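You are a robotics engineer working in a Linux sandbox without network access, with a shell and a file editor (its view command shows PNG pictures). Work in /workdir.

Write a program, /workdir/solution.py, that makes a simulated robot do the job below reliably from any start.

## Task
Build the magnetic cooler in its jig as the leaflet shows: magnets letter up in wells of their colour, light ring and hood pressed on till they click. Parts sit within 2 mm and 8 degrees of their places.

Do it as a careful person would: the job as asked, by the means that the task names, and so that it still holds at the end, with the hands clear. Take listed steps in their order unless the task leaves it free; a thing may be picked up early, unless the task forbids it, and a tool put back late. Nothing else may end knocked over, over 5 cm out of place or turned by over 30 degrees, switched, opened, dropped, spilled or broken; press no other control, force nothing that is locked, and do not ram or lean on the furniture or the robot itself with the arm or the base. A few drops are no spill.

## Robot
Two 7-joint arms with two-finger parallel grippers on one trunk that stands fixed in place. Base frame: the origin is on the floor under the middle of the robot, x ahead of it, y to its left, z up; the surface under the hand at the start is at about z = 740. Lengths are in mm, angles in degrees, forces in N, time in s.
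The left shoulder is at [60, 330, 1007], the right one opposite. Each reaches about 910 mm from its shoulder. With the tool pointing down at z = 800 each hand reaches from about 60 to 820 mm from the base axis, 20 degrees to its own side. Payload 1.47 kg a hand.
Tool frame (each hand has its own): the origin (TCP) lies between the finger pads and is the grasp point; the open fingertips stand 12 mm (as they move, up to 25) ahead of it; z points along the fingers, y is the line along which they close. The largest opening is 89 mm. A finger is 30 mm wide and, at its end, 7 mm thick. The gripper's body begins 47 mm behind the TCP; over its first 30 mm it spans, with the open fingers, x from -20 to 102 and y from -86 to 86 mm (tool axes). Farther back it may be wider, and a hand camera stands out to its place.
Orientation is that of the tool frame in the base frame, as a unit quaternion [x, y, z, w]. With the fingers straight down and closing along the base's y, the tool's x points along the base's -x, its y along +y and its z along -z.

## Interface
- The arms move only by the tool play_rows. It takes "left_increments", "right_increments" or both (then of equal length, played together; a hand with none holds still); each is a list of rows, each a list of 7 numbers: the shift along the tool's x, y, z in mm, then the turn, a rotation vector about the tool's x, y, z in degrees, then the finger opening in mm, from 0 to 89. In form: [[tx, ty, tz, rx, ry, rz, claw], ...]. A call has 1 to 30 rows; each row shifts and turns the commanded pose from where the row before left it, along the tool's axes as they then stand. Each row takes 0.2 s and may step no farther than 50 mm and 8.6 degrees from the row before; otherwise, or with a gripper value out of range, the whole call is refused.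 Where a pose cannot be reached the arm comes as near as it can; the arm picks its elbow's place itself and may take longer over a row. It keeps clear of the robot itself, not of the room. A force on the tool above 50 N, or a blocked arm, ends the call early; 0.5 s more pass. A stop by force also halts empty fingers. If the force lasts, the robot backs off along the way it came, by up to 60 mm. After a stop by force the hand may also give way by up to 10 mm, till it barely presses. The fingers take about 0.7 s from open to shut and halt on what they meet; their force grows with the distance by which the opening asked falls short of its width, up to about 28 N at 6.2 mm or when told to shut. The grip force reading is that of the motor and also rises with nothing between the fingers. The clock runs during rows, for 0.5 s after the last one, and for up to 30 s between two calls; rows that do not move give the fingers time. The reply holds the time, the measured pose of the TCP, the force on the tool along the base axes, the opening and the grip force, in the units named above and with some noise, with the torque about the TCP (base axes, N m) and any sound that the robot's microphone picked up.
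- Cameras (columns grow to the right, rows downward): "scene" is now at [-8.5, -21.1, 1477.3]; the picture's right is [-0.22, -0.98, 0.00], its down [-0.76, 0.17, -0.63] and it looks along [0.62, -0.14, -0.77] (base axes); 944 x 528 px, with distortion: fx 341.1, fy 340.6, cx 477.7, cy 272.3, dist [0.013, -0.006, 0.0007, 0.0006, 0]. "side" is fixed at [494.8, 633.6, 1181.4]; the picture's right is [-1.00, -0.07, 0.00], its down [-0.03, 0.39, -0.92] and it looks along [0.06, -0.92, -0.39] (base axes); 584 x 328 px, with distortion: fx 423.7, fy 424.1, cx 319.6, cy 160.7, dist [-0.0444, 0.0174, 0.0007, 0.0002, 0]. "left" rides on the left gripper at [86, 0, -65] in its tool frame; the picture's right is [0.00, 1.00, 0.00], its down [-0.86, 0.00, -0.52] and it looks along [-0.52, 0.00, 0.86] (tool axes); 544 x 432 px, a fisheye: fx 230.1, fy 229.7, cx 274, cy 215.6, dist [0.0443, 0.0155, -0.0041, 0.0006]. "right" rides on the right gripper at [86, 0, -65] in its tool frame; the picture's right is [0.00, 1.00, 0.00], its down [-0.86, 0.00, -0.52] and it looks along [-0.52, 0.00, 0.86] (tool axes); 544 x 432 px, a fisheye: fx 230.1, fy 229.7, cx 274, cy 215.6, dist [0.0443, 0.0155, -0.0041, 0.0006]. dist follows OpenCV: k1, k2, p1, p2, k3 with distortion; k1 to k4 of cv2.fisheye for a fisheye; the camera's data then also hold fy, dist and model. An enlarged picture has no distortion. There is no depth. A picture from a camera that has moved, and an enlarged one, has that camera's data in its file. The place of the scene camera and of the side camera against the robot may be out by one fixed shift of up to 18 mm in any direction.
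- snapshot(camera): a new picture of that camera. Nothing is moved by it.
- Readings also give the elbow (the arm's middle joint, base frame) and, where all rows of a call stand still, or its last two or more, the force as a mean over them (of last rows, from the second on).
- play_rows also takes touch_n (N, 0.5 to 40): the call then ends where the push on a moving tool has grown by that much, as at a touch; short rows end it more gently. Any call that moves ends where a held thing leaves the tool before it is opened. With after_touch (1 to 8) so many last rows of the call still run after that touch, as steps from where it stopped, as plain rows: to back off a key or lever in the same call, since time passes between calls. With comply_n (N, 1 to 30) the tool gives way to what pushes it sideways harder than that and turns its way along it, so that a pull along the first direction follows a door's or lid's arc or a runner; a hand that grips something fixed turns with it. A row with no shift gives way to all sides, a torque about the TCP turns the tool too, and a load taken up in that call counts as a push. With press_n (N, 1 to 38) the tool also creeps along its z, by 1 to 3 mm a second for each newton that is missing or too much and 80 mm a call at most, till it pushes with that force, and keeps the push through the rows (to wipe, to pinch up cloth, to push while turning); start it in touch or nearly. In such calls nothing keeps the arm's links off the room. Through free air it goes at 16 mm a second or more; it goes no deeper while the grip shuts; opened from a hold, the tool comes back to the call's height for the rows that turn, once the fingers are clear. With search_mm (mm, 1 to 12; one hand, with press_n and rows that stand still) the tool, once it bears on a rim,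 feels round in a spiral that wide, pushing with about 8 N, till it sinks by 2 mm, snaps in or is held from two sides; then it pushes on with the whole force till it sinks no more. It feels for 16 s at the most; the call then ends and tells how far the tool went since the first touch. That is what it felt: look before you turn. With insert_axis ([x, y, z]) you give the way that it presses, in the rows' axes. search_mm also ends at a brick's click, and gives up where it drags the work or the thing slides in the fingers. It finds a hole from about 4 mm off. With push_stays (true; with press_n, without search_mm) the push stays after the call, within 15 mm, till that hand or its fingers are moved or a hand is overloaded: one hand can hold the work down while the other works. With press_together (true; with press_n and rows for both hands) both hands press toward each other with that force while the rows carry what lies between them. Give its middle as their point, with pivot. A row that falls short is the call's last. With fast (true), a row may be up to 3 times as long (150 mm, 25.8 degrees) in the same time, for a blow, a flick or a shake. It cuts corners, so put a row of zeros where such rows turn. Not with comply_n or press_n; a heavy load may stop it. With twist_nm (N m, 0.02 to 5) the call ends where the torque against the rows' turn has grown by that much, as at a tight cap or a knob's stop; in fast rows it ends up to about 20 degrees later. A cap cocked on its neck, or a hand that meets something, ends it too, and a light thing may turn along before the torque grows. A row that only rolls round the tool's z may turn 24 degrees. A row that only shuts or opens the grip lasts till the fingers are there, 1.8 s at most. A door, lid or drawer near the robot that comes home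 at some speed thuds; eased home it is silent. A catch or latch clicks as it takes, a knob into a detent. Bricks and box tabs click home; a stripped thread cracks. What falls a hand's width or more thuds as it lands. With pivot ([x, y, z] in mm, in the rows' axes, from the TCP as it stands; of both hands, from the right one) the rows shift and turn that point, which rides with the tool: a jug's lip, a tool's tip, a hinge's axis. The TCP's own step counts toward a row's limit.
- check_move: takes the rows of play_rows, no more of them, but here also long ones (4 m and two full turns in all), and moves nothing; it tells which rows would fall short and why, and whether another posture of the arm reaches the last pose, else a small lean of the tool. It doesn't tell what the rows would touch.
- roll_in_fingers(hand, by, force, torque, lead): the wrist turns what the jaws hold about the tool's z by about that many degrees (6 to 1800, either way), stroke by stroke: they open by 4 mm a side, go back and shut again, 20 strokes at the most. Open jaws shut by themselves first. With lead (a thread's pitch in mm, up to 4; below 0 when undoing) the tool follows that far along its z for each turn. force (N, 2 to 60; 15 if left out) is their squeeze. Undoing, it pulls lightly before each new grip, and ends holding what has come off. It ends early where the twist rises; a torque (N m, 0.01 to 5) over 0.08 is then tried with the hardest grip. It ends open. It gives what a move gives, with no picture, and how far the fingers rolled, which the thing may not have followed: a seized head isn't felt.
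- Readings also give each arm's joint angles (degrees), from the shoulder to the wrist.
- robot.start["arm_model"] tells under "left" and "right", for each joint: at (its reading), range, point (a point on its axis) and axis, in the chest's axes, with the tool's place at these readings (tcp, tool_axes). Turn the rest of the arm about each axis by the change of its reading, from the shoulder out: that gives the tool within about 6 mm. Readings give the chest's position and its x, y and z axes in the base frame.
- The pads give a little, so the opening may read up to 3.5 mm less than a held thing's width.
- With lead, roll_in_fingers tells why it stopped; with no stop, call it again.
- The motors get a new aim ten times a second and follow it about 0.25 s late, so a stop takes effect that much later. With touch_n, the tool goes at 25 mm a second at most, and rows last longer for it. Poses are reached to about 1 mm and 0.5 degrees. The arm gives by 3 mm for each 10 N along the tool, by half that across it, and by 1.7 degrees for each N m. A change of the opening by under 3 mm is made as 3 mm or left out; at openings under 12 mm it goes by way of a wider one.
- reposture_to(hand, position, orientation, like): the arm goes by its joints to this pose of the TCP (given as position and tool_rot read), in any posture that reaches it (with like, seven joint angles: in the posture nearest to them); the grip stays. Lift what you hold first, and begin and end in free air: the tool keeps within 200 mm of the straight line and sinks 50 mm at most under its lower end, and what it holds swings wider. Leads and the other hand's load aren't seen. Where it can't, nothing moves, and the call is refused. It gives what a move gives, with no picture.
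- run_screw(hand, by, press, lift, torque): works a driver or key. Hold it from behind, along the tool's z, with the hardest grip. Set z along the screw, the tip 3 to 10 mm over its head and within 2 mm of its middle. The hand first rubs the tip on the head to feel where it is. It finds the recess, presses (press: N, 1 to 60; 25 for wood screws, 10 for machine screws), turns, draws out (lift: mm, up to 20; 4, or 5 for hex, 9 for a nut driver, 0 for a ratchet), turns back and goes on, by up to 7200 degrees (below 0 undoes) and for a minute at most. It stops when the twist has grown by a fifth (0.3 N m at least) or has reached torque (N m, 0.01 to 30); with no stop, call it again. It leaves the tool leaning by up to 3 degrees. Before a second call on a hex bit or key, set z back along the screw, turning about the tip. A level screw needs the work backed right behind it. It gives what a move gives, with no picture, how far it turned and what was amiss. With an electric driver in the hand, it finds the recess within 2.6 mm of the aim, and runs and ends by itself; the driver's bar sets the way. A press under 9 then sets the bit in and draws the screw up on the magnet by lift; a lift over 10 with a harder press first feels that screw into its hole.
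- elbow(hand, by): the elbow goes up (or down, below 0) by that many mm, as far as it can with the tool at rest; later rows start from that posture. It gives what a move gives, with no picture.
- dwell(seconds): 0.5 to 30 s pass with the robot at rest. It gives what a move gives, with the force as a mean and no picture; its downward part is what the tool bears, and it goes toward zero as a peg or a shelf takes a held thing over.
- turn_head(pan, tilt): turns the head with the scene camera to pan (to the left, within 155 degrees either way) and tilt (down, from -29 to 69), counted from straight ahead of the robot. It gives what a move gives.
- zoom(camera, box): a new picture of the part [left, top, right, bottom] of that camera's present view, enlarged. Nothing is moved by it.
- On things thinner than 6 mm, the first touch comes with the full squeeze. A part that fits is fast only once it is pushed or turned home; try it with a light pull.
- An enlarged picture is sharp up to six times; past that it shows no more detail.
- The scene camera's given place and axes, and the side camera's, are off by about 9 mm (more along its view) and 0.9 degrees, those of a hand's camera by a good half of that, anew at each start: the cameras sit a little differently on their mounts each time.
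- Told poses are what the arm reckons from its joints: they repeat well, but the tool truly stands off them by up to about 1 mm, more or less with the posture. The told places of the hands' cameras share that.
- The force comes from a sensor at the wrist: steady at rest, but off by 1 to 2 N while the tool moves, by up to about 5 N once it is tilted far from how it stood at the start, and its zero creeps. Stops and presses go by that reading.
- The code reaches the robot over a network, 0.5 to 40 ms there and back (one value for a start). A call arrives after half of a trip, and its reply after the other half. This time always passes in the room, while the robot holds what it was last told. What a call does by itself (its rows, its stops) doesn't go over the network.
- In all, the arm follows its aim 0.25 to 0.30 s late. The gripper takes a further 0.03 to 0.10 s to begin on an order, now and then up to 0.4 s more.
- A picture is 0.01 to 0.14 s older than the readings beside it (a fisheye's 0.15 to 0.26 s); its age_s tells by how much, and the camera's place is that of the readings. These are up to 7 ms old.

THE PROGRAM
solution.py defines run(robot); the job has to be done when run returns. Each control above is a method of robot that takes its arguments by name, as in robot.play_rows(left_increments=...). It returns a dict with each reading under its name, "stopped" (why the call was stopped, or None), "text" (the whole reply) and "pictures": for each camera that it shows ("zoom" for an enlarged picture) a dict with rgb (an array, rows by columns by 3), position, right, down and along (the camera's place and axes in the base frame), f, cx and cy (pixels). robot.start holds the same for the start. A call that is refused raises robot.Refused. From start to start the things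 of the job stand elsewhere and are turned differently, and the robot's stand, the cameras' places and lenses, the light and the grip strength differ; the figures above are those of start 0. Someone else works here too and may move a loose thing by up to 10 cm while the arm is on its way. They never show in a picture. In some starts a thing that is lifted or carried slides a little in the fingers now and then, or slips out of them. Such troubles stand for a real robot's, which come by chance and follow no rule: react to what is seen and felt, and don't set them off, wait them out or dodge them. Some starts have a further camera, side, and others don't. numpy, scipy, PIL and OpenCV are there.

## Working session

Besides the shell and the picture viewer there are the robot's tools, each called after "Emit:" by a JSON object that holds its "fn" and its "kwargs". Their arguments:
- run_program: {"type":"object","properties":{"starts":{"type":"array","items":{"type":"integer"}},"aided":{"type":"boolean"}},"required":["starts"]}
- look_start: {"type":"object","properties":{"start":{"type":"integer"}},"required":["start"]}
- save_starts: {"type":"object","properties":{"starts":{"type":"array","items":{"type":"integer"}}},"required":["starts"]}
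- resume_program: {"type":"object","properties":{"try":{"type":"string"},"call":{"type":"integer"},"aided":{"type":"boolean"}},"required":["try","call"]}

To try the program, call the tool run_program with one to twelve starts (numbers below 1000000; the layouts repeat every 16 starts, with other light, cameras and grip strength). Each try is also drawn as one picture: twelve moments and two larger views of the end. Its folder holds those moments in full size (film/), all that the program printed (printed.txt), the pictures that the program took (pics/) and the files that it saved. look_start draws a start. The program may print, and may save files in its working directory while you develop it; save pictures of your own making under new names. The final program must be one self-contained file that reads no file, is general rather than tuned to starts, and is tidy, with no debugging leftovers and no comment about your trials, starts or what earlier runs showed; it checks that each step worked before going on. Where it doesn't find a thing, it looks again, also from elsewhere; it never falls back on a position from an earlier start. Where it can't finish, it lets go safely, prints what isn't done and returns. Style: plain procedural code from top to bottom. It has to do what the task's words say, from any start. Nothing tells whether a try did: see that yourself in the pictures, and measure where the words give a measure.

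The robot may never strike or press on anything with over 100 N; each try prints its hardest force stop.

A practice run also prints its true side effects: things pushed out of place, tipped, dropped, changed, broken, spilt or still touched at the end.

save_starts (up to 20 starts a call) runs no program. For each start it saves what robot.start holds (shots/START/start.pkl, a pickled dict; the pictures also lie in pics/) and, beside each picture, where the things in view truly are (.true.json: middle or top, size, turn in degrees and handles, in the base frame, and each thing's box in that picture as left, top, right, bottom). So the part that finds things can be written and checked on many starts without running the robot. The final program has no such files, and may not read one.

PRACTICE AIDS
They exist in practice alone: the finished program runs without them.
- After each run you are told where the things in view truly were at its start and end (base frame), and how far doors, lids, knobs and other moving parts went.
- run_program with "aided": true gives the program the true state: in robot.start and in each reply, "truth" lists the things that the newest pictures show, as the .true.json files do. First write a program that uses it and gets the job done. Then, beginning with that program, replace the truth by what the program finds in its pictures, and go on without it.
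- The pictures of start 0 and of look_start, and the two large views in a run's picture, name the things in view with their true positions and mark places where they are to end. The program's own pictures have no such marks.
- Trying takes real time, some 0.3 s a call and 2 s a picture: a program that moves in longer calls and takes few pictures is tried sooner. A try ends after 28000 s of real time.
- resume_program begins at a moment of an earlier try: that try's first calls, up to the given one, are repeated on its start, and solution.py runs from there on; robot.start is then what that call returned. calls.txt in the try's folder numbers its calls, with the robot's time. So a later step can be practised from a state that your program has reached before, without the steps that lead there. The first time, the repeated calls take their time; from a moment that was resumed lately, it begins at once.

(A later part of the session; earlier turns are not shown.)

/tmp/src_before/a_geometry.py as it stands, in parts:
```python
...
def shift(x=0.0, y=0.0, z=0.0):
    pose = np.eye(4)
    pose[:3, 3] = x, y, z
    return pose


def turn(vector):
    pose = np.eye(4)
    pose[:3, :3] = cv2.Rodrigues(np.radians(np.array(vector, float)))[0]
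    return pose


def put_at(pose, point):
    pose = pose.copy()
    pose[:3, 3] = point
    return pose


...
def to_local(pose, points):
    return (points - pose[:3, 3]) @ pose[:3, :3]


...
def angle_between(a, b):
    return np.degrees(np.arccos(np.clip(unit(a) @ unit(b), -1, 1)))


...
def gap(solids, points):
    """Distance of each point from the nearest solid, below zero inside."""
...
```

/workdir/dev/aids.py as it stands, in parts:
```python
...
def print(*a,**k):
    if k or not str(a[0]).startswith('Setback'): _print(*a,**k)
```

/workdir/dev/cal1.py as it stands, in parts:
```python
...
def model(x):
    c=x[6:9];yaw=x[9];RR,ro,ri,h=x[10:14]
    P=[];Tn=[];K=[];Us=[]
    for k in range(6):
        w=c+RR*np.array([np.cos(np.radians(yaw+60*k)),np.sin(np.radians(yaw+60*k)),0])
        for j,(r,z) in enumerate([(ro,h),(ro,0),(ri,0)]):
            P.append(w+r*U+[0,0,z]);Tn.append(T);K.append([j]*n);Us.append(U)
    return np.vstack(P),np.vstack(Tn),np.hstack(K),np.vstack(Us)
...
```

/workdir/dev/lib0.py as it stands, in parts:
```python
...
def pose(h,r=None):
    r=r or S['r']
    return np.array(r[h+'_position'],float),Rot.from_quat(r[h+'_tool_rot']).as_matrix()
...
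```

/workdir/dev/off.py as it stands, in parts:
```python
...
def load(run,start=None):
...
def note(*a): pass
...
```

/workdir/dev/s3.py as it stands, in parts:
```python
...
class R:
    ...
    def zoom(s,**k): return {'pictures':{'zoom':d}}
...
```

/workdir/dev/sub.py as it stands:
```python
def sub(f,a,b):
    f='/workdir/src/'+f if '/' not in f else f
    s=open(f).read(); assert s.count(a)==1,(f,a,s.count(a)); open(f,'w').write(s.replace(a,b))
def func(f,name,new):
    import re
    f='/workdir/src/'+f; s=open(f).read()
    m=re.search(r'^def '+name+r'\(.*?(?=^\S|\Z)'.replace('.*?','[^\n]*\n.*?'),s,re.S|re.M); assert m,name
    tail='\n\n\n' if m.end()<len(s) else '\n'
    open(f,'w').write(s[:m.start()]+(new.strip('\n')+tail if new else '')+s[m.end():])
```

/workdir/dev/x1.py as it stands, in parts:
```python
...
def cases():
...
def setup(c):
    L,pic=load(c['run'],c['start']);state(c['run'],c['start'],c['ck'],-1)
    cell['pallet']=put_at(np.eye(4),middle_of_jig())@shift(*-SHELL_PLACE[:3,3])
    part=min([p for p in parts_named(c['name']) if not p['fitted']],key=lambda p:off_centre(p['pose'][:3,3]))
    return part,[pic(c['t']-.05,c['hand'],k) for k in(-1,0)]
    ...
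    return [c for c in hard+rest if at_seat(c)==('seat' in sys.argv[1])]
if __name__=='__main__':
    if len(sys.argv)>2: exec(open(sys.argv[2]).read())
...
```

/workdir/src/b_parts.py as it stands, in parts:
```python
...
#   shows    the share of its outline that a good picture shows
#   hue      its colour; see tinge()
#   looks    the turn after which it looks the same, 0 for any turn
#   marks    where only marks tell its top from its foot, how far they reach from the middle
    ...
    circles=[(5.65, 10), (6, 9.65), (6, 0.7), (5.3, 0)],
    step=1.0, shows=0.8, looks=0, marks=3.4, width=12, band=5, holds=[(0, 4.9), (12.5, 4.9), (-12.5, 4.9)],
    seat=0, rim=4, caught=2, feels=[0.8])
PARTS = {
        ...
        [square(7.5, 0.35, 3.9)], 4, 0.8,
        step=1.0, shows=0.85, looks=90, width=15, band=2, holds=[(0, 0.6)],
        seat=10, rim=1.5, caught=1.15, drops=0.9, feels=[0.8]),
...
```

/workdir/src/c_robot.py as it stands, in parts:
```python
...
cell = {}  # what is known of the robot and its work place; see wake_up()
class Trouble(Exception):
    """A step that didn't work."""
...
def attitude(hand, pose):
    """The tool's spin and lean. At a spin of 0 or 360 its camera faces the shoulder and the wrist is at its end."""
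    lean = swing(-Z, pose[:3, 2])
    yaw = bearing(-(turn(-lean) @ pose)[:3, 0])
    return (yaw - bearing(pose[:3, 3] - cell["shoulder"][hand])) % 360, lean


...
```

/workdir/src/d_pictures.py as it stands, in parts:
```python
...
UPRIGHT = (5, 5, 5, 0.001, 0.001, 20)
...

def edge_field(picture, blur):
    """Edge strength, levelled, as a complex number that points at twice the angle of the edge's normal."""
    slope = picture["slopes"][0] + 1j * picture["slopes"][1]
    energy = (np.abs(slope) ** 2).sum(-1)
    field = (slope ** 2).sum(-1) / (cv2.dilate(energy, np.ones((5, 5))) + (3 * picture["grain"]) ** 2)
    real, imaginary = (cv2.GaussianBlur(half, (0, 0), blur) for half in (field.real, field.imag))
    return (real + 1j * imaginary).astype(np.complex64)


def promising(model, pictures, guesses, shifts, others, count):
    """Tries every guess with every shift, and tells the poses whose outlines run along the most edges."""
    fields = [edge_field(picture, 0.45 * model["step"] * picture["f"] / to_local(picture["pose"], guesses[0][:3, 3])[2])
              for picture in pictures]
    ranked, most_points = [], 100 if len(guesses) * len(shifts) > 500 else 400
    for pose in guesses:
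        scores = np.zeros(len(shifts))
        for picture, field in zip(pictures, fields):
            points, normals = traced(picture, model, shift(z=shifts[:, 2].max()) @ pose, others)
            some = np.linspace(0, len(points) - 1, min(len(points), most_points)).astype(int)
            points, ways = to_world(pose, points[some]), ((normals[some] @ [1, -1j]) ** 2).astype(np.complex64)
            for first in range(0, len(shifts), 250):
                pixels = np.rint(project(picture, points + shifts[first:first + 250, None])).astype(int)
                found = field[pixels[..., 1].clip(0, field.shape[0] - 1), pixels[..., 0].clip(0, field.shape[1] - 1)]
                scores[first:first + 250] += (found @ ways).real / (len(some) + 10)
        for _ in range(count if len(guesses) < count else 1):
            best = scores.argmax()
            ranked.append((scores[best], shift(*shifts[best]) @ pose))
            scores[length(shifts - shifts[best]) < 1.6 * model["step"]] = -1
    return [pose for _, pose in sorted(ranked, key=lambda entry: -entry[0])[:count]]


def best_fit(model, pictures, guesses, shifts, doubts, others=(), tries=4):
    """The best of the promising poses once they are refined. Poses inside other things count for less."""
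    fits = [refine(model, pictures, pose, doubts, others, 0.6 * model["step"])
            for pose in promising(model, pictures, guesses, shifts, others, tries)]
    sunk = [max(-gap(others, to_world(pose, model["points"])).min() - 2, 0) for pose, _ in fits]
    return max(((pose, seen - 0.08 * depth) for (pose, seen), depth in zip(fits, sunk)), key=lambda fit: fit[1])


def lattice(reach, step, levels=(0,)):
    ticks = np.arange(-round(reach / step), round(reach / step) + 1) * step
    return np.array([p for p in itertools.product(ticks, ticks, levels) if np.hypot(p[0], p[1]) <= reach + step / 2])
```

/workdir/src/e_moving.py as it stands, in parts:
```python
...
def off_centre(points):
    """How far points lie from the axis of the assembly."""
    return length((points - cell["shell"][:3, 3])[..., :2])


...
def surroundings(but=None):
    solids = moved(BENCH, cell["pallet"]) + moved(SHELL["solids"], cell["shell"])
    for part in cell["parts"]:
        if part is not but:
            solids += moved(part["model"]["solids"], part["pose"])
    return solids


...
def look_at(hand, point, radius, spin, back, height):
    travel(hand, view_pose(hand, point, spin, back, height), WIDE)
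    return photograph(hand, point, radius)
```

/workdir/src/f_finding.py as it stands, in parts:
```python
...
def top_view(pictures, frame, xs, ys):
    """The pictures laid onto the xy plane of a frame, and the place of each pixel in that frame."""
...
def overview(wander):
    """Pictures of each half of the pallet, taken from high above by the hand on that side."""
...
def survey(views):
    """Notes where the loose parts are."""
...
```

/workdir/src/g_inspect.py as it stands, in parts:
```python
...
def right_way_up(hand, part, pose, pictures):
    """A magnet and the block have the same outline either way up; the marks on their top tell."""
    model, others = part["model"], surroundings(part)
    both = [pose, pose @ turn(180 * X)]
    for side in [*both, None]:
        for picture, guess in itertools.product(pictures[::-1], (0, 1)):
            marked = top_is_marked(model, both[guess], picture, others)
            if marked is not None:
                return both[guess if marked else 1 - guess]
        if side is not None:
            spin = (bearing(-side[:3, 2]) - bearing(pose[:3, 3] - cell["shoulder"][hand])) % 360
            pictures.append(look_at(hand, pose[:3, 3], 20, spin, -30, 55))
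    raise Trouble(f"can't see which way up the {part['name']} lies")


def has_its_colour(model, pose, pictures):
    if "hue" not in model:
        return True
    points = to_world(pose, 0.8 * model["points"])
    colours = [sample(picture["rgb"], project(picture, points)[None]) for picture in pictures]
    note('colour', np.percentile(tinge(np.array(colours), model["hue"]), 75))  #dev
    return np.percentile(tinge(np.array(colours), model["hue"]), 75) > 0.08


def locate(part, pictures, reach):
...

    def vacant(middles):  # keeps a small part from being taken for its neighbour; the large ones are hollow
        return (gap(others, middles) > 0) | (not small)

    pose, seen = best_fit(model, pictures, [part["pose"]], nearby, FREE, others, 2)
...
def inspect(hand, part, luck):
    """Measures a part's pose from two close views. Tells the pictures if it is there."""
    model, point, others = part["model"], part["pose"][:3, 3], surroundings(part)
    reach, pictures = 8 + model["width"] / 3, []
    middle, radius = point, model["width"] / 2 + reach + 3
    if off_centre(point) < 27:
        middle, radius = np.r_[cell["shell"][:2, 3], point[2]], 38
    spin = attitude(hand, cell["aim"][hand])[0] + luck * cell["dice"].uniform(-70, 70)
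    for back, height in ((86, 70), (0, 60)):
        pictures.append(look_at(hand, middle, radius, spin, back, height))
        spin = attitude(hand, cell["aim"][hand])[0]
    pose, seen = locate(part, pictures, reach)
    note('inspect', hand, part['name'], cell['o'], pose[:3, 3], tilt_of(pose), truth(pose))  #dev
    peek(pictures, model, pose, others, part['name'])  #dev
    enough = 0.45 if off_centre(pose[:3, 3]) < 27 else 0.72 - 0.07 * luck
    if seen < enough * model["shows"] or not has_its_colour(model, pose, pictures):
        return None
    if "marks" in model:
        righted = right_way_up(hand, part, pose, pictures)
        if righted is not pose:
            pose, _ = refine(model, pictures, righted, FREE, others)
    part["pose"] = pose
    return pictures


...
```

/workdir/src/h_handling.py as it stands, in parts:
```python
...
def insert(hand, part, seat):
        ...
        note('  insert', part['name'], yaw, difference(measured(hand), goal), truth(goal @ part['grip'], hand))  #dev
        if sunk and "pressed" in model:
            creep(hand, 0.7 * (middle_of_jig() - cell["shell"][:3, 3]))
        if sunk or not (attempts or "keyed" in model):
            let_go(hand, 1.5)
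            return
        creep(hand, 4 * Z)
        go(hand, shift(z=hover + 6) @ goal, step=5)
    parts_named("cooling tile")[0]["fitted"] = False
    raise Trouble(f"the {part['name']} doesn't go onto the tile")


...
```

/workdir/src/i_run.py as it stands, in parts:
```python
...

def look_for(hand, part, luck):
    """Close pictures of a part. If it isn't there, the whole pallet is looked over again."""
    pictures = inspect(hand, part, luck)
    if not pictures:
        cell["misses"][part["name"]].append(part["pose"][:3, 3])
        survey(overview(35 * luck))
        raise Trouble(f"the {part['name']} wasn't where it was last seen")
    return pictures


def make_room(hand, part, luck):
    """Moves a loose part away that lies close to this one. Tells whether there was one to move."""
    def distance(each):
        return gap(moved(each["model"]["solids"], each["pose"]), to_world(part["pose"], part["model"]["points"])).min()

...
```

```bash
cd /workdir/dev && cat > x5.py <<'E'
exec(open('x1.py').read().split("if __name__")[0])
C=cases();A=[]
rows=[]
for c in C:
    if c['name']!='cooling tile': continue
    part,P=setup(c);M=part['model'];O=surroundings(part)
    G=[put_at(turn(y*Z),c['p']) for y in range(0,90,10)]
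    if c['tilt']>10: print('tilted',c['run'],c['start'],c['t'],c['o']);continue
    q,s=best_fit(M,P,G,lattice(0,1),UPRIGHT,O,2)
    o=[]
    for p in P:
        ticks=np.arange(-6,6.1,.5);v,_=top_view([p],q@shift(z=2),ticks,ticks)
        o.append(np.percentile(v.min(-1),5)/np.median(v.max(-1)))
    rows.append((min(o),max(o),s,c['run'],c['start'],c['t'],c['p'][2]))
for r in sorted(rows)[:22]: print(np.array(r))
print(len(rows))
E
python3 x5.py
cat > x6.py <<'E'
exec(open('x1.py').read().split("if __name__")[0])
C=cases();A=[]
for c in C:
    d=f"/workdir/runs/{c['run']:03d}_start{c['start']}"
    if not A or A[-1][1:3]!=(c['run'],c['start']):
        T=np.array([float(l.split()[1]) for l in open(d+'/calls.txt') if 'zoom' in l]);F=sorted(glob.glob(d+'/pics/*zoom.png'),key=lambda f:int(f.split('/')[-1].split('_')[0]))
    k=np.searchsorted(T,c['t']-.05);E=[np.array(json.load(open(F[j][:-4]+'.json'))['position'])-c['p'] for j in(k-1,k)]
    A.append((round(angle_between(*E)),c['run'],c['start'],c['t'],c['name'],c['p'][2]))
print(np.histogram([a[0] for a in A],range(0,70,5)))
for a in sorted(A)[:25]: print(*a)
E
python3 x6.py
```

```text
tilted 30 54 818.3 [10.7  0.8]
tilted 36 153 640.9 [12.22  0.71  0.71  0.73]
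tilted 41 1131 588.0 [12.5   0.68  0.68  0.76]
tilted 41 1139 698.7 [28.64 -0.03  0.3   0.31]
[  0.7    0.9    0.92  30.    76.   687.   762.83]
[   0.75    0.89    0.97   39.   1015.    580.8   761.19]
[  0.76   0.85   0.95  36.   153.   612.3  762.07]
[  0.78   0.91   0.95  30.    72.   545.1  761.85]
[  0.79   0.93   0.96  36.    85.   560.   762.15]
[  0.8    0.87   0.83  30.    76.   727.   776.38]
[   0.81    0.81    0.95   39.   1014.    585.1   761.73]
[   0.81    0.93    0.82   41.   1149.    770.8   753.7 ]
[   0.81    0.88    0.92   39.   1020.    850.4   761.38]
[  0.82   0.88   0.9   30.    54.   781.5  761.95]
[  0.82   0.91   0.91  36.    84.   812.1  761.86]
[   0.82    0.93    0.94   41.   1140.    768.5   762.68]
[  0.82   0.95   0.75  30.    67.   806.2  775.62]
[   0.82    0.99    0.81   39.   1023.    720.1   776.24]
[  0.82   0.84   0.97  30.    57.   673.6  762.31]
[   0.82    0.84    0.82   39.   1014.    617.9   775.34]
[   0.83    0.88    0.94   41.   1131.    551.    762.7 ]
[  0.83   0.85   0.94  36.    91.   579.8  762.24]
[   0.83    0.94    0.86   39.   1016.    583.5   774.58]
[   0.84    0.9     0.92   41.   1145.    669.7   761.45]
[  0.84   0.86   0.77  30.    57.   707.8  775.62]
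[   0.84    0.92    0.85   41.   1149.    803.9   775.04]
101
(array([  0,   2,   1,   0,   1,  28, 608, 752,   6,   0,   0,   0,   0]), array([ 0,  5, 10, 15, 20, 25, 30, 35, 40, 45, 50, 55, 60, 65]))
5 36 64 519.4 blue magnet 744.21
9 36 64 474.2 blue magnet 745.74
14 43 2000 527.4 blue magnet 743.16
24 39 1020 1101.6 grille hood 765.61
25 30 76 936.6 light ring 770.5
25 41 1123 358.1 red magnet 769.51
25 41 1124 905.9 copper block 769.79
26 41 1149 684.8 copper block 757.38
26 43 2000 611.4 blue magnet 743.42
26 43 2000 656.1 blue magnet 743.98
27 36 64 573.4 blue magnet 744.76
27 36 92 543.8 copper block 758.21
27 36 93 539.9 copper block 758.03
27 39 1020 627.8 copper block 757.5
27 39 1021 574.9 copper block 758.53
28 36 84 187.9 red magnet 768.17
28 36 84 609.7 copper block 757.27
28 39 1021 202.2 red magnet 769.76
28 41 1123 1306.0 ring fan 793.04
28 41 1124 713.4 copper block 757.88
28 41 1135 383.0 blue magnet 757.56
28 41 1140 609.1 copper block 758.02
29 30 76 1131.2 grille hood 766.79
29 36 64 802.7 copper block 750.68
29 36 95 351.3 red magnet 768.87
```

```bash
cd /workdir/dev && cat > e_tmp.py <<'E'
from sub import *
func('d_pictures.py','edge_field','''
def edge_field(picture, blur, shaded=False):
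    """Edge strength, levelled, as a complex number that points at twice the angle of the edge's normal."""
    def soft(field, width):
        real, imaginary = (cv2.GaussianBlur(half, (0, 0), width) for half in (field.real, field.imag))
        return (real + 1j * imaginary).astype(np.complex64)

    slope = picture["slopes"][0] + 1j * picture["slopes"][1]
    energy = (np.abs(slope) ** 2).sum(-1)
    edges = soft((slope ** 2).sum(-1) / (cv2.dilate(energy, np.ones((5, 5))) + (3 * picture["grain"]) ** 2), blur)
    return edges - soft(edges, 2.8 * blur) if shaded else edges
''')
sub('d_pictures.py','''    fields = [edge_field(picture, 0.45 * model["step"] * picture["f"] / to_local(picture["pose"], guesses[0][:3, 3])[2])
              for picture in pictures]
''','''    fields = [edge_field(picture, 0.45 * model["step"] * picture["f"] / to_local(picture["pose"], guesses[0][:3, 3])[2],
                         "shaded" in model) for picture in pictures]
''')
sub('b_parts.py','''#   hue      its colour''','''#   shaded   whether it shows broad shading, which is not to be taken for edges
#   hue      its colour''')
sub('b_parts.py','''    step=1.0, shows=0.8, looks=0, marks=3.4, width=12, band=5, holds=[(0, 4.9), (12.5, 4.9), (-12.5, 4.9)],
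''','''    step=1.0, shows=0.8, shaded=True, looks=0, marks=3.4,
    width=12, band=5, holds=[(0, 4.9), (12.5, 4.9), (-12.5, 4.9)],
''')
sub('g_inspect.py','''    def vacant(middles):  # keeps a small part from being taken for its neighbour; the large ones are hollow
        return (gap(others, middles) > 0) | (not small)
''','''    def vacant(middles):  # keeps a magnet from being taken for its neighbour
        return (gap(others, middles) > 0) | ("count" not in model)
''')
sub('g_inspect.py','''    raise Trouble(f"can't see which way up the {part['name']} lies")
''','''    if off_centre(pose[:3, 3]) < 27:
        raise Trouble(f"can't see which way up the {part['name']} lies")
    return pose  # it is looked at again where it is put next
''')
sub('g_inspect.py','''def has_its_colour(model, pose, pictures):
    if "hue" not in model:
''','''def has_its_colour(model, pose, pictures):
    if "white" in model:
        frame, ticks = pose @ shift(z=model["height"] / 2), np.linspace(-0.4, 0.4, 25) * model["width"]
        tops = [top_view([picture], frame, ticks, ticks)[0] for picture in pictures]
        note('white', np.array([np.percentile(top.min(-1), 5) / np.median(top.max(-1)) for top in tops]))  #dev
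        return all(np.percentile(top.min(-1), 5) > 0.52 * np.median(top.max(-1)) for top in tops)
    if "hue" not in model:
''')
sub('b_parts.py','''#   looks    the turn''','''#   white    whether it is plain white instead
#   looks    the turn''')
sub('b_parts.py','shows=0.85, looks=90','shows=0.85, white=True, looks=90')
sub('g_inspect.py','''    for back, height in ((86, 70), (0, 60)):
        pictures.append(look_at(hand, middle, radius, spin, back, height))
        spin = attitude(hand, cell["aim"][hand])[0]
''','''    for back, height, more_spin in ((86, 70, 0), (0, 60, 0), (0, 60, 80)):
        # The second view is taken anew if it is too much like the first to tell depth.
        if len(pictures) < 2 or angle_between(*(picture["pose"][:3, 3] - middle for picture in pictures)) < 20:
            pictures[1:] = [look_at(hand, middle, radius, spin + np.copysign(more_spin, 180 - spin), back, height)]
            spin = attitude(hand, cell["aim"][hand])[0]
''')
func('i_run.py','look_for','''
def look_for(hand, part, luck):
    """Close pictures of a part. If it isn't there, the whole pallet is looked over again."""
    pictures, misses = inspect(hand, part, luck), cell["misses"][part["name"]]
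    if pictures:
        return pictures
    misses.append(part["pose"][:3, 3])
    nearest = min(misses, key=off_centre)
    if len(misses) % 3 == 1 and off_centre(nearest) < 27:  # only a close look tells a part on the assembly
        part["pose"] = put_at(part["pose"], nearest)
    else:
        survey(overview(35 * luck))
    raise Trouble(f"the {part['name']} wasn't where it was last seen")
''')
E
PYTHONPATH=. python3 e_tmp.py; bash b.sh; bash lg.sh 41 1139 660 790 | grep -v ' found ' | head -30
```

```text
undefined []
 668.3 feel_in [3.37 3.37 3.67 2.87 2.77] True 2.77 [-2.1 -0.8 4.6] 17.9
 668.3 insert copper block 0 [-1.2 0.55 2.77 -0. -0.09 0.12] 
 674.9 inspect right copper block [0.59 0.67 0.67] [574.97 -130.16 769.75] 0.0 
 674.9 colour 0.52
 674.9 marked 32.8 0.64
 674.9 assembly 0.46 [-0.04 -0.4 0.14 -0.35]
 674.9 AT SEAT copper block [-0.08 0.06 0.33 0.04 0.07 0.09] 0
 674.9 fitted red magnet 0.59 [0.51 -0.14 -0.05] 0.52
 674.9 fitted red magnet 0.55 [-0.1 -0.69 -0.16] 0.77
 674.9 fitted red magnet 0.6 [-0.11 -0.63 -0.42] 1.26
 674.9 fitted blue magnet 0.63 [-0.01 -0.2 0.07] 0.53
 674.9 fitted blue magnet 0.58 [0.09 -0.41 -0.37] 0.63
 674.9 fitted blue magnet 0.58 [-0.11 0.47 0.28] 0.49
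 681.8 inspect right cooling tile [0.38 0.94 0.94] [604.81 -0.12 761.84] 0.0 
 684.0 pick right cooling tile 0.9 [0.06 0.02 0.01 -0.03 0. 0.08] [-0. -0. 23.68] (238, ([0.04, -0.01, 0. ]))
 687.4 closed 14.8 21.1 [-0.1 -0.7 0.2]
 691.0 TEXT stopped in row 5 (right hand): the held thing left the tool; the commanded pose is now the measured one
 691.0 TROUBLE the right arm didn't get to its goal (stopped in row 5 (right hand): the held thing left the tool; the commanded pose is now the measured one)
 698.7 inspect right cooling tile [28.64 -0.03 0.3 0.31] [574.58 -113.48 776. ] 28.64 
 739.4 TROUBLE the cooling tile wasn't where it was last seen
 757.6 inspect left cooling tile [0.44 0.92 0.92] [600.37 -68.5 753.42] 0.0 
 757.6 plan_moving 36.66 [12. -0. 23.68] 15 4 0 (125, ([-0., -0., 0.])) 0.0
 760.3 pick left cooling tile 0.8 [0.13 0.16 0.02 0.02 0. -0.04] [12. -0. 23.68] (125, ([0.02, -0.05, 0. ]))
 763.5 closed 14.8 21.1 [-0.5 0.3 0.6]
 779.5 inspect left cooling tile [0.35 0.92 0.92] [475.34 -83.87 753.22] 0.0 
 782.7 pick left cooling tile 0.89 [-0.2 -0.33 0.02 -0.01 0.04 -0.06] [-0. 0. 23.68] (224, ([0.02, -0. , 0. ]))
 785.9 closed 15.1 20.4 [-1. 0.3 0.8]
```

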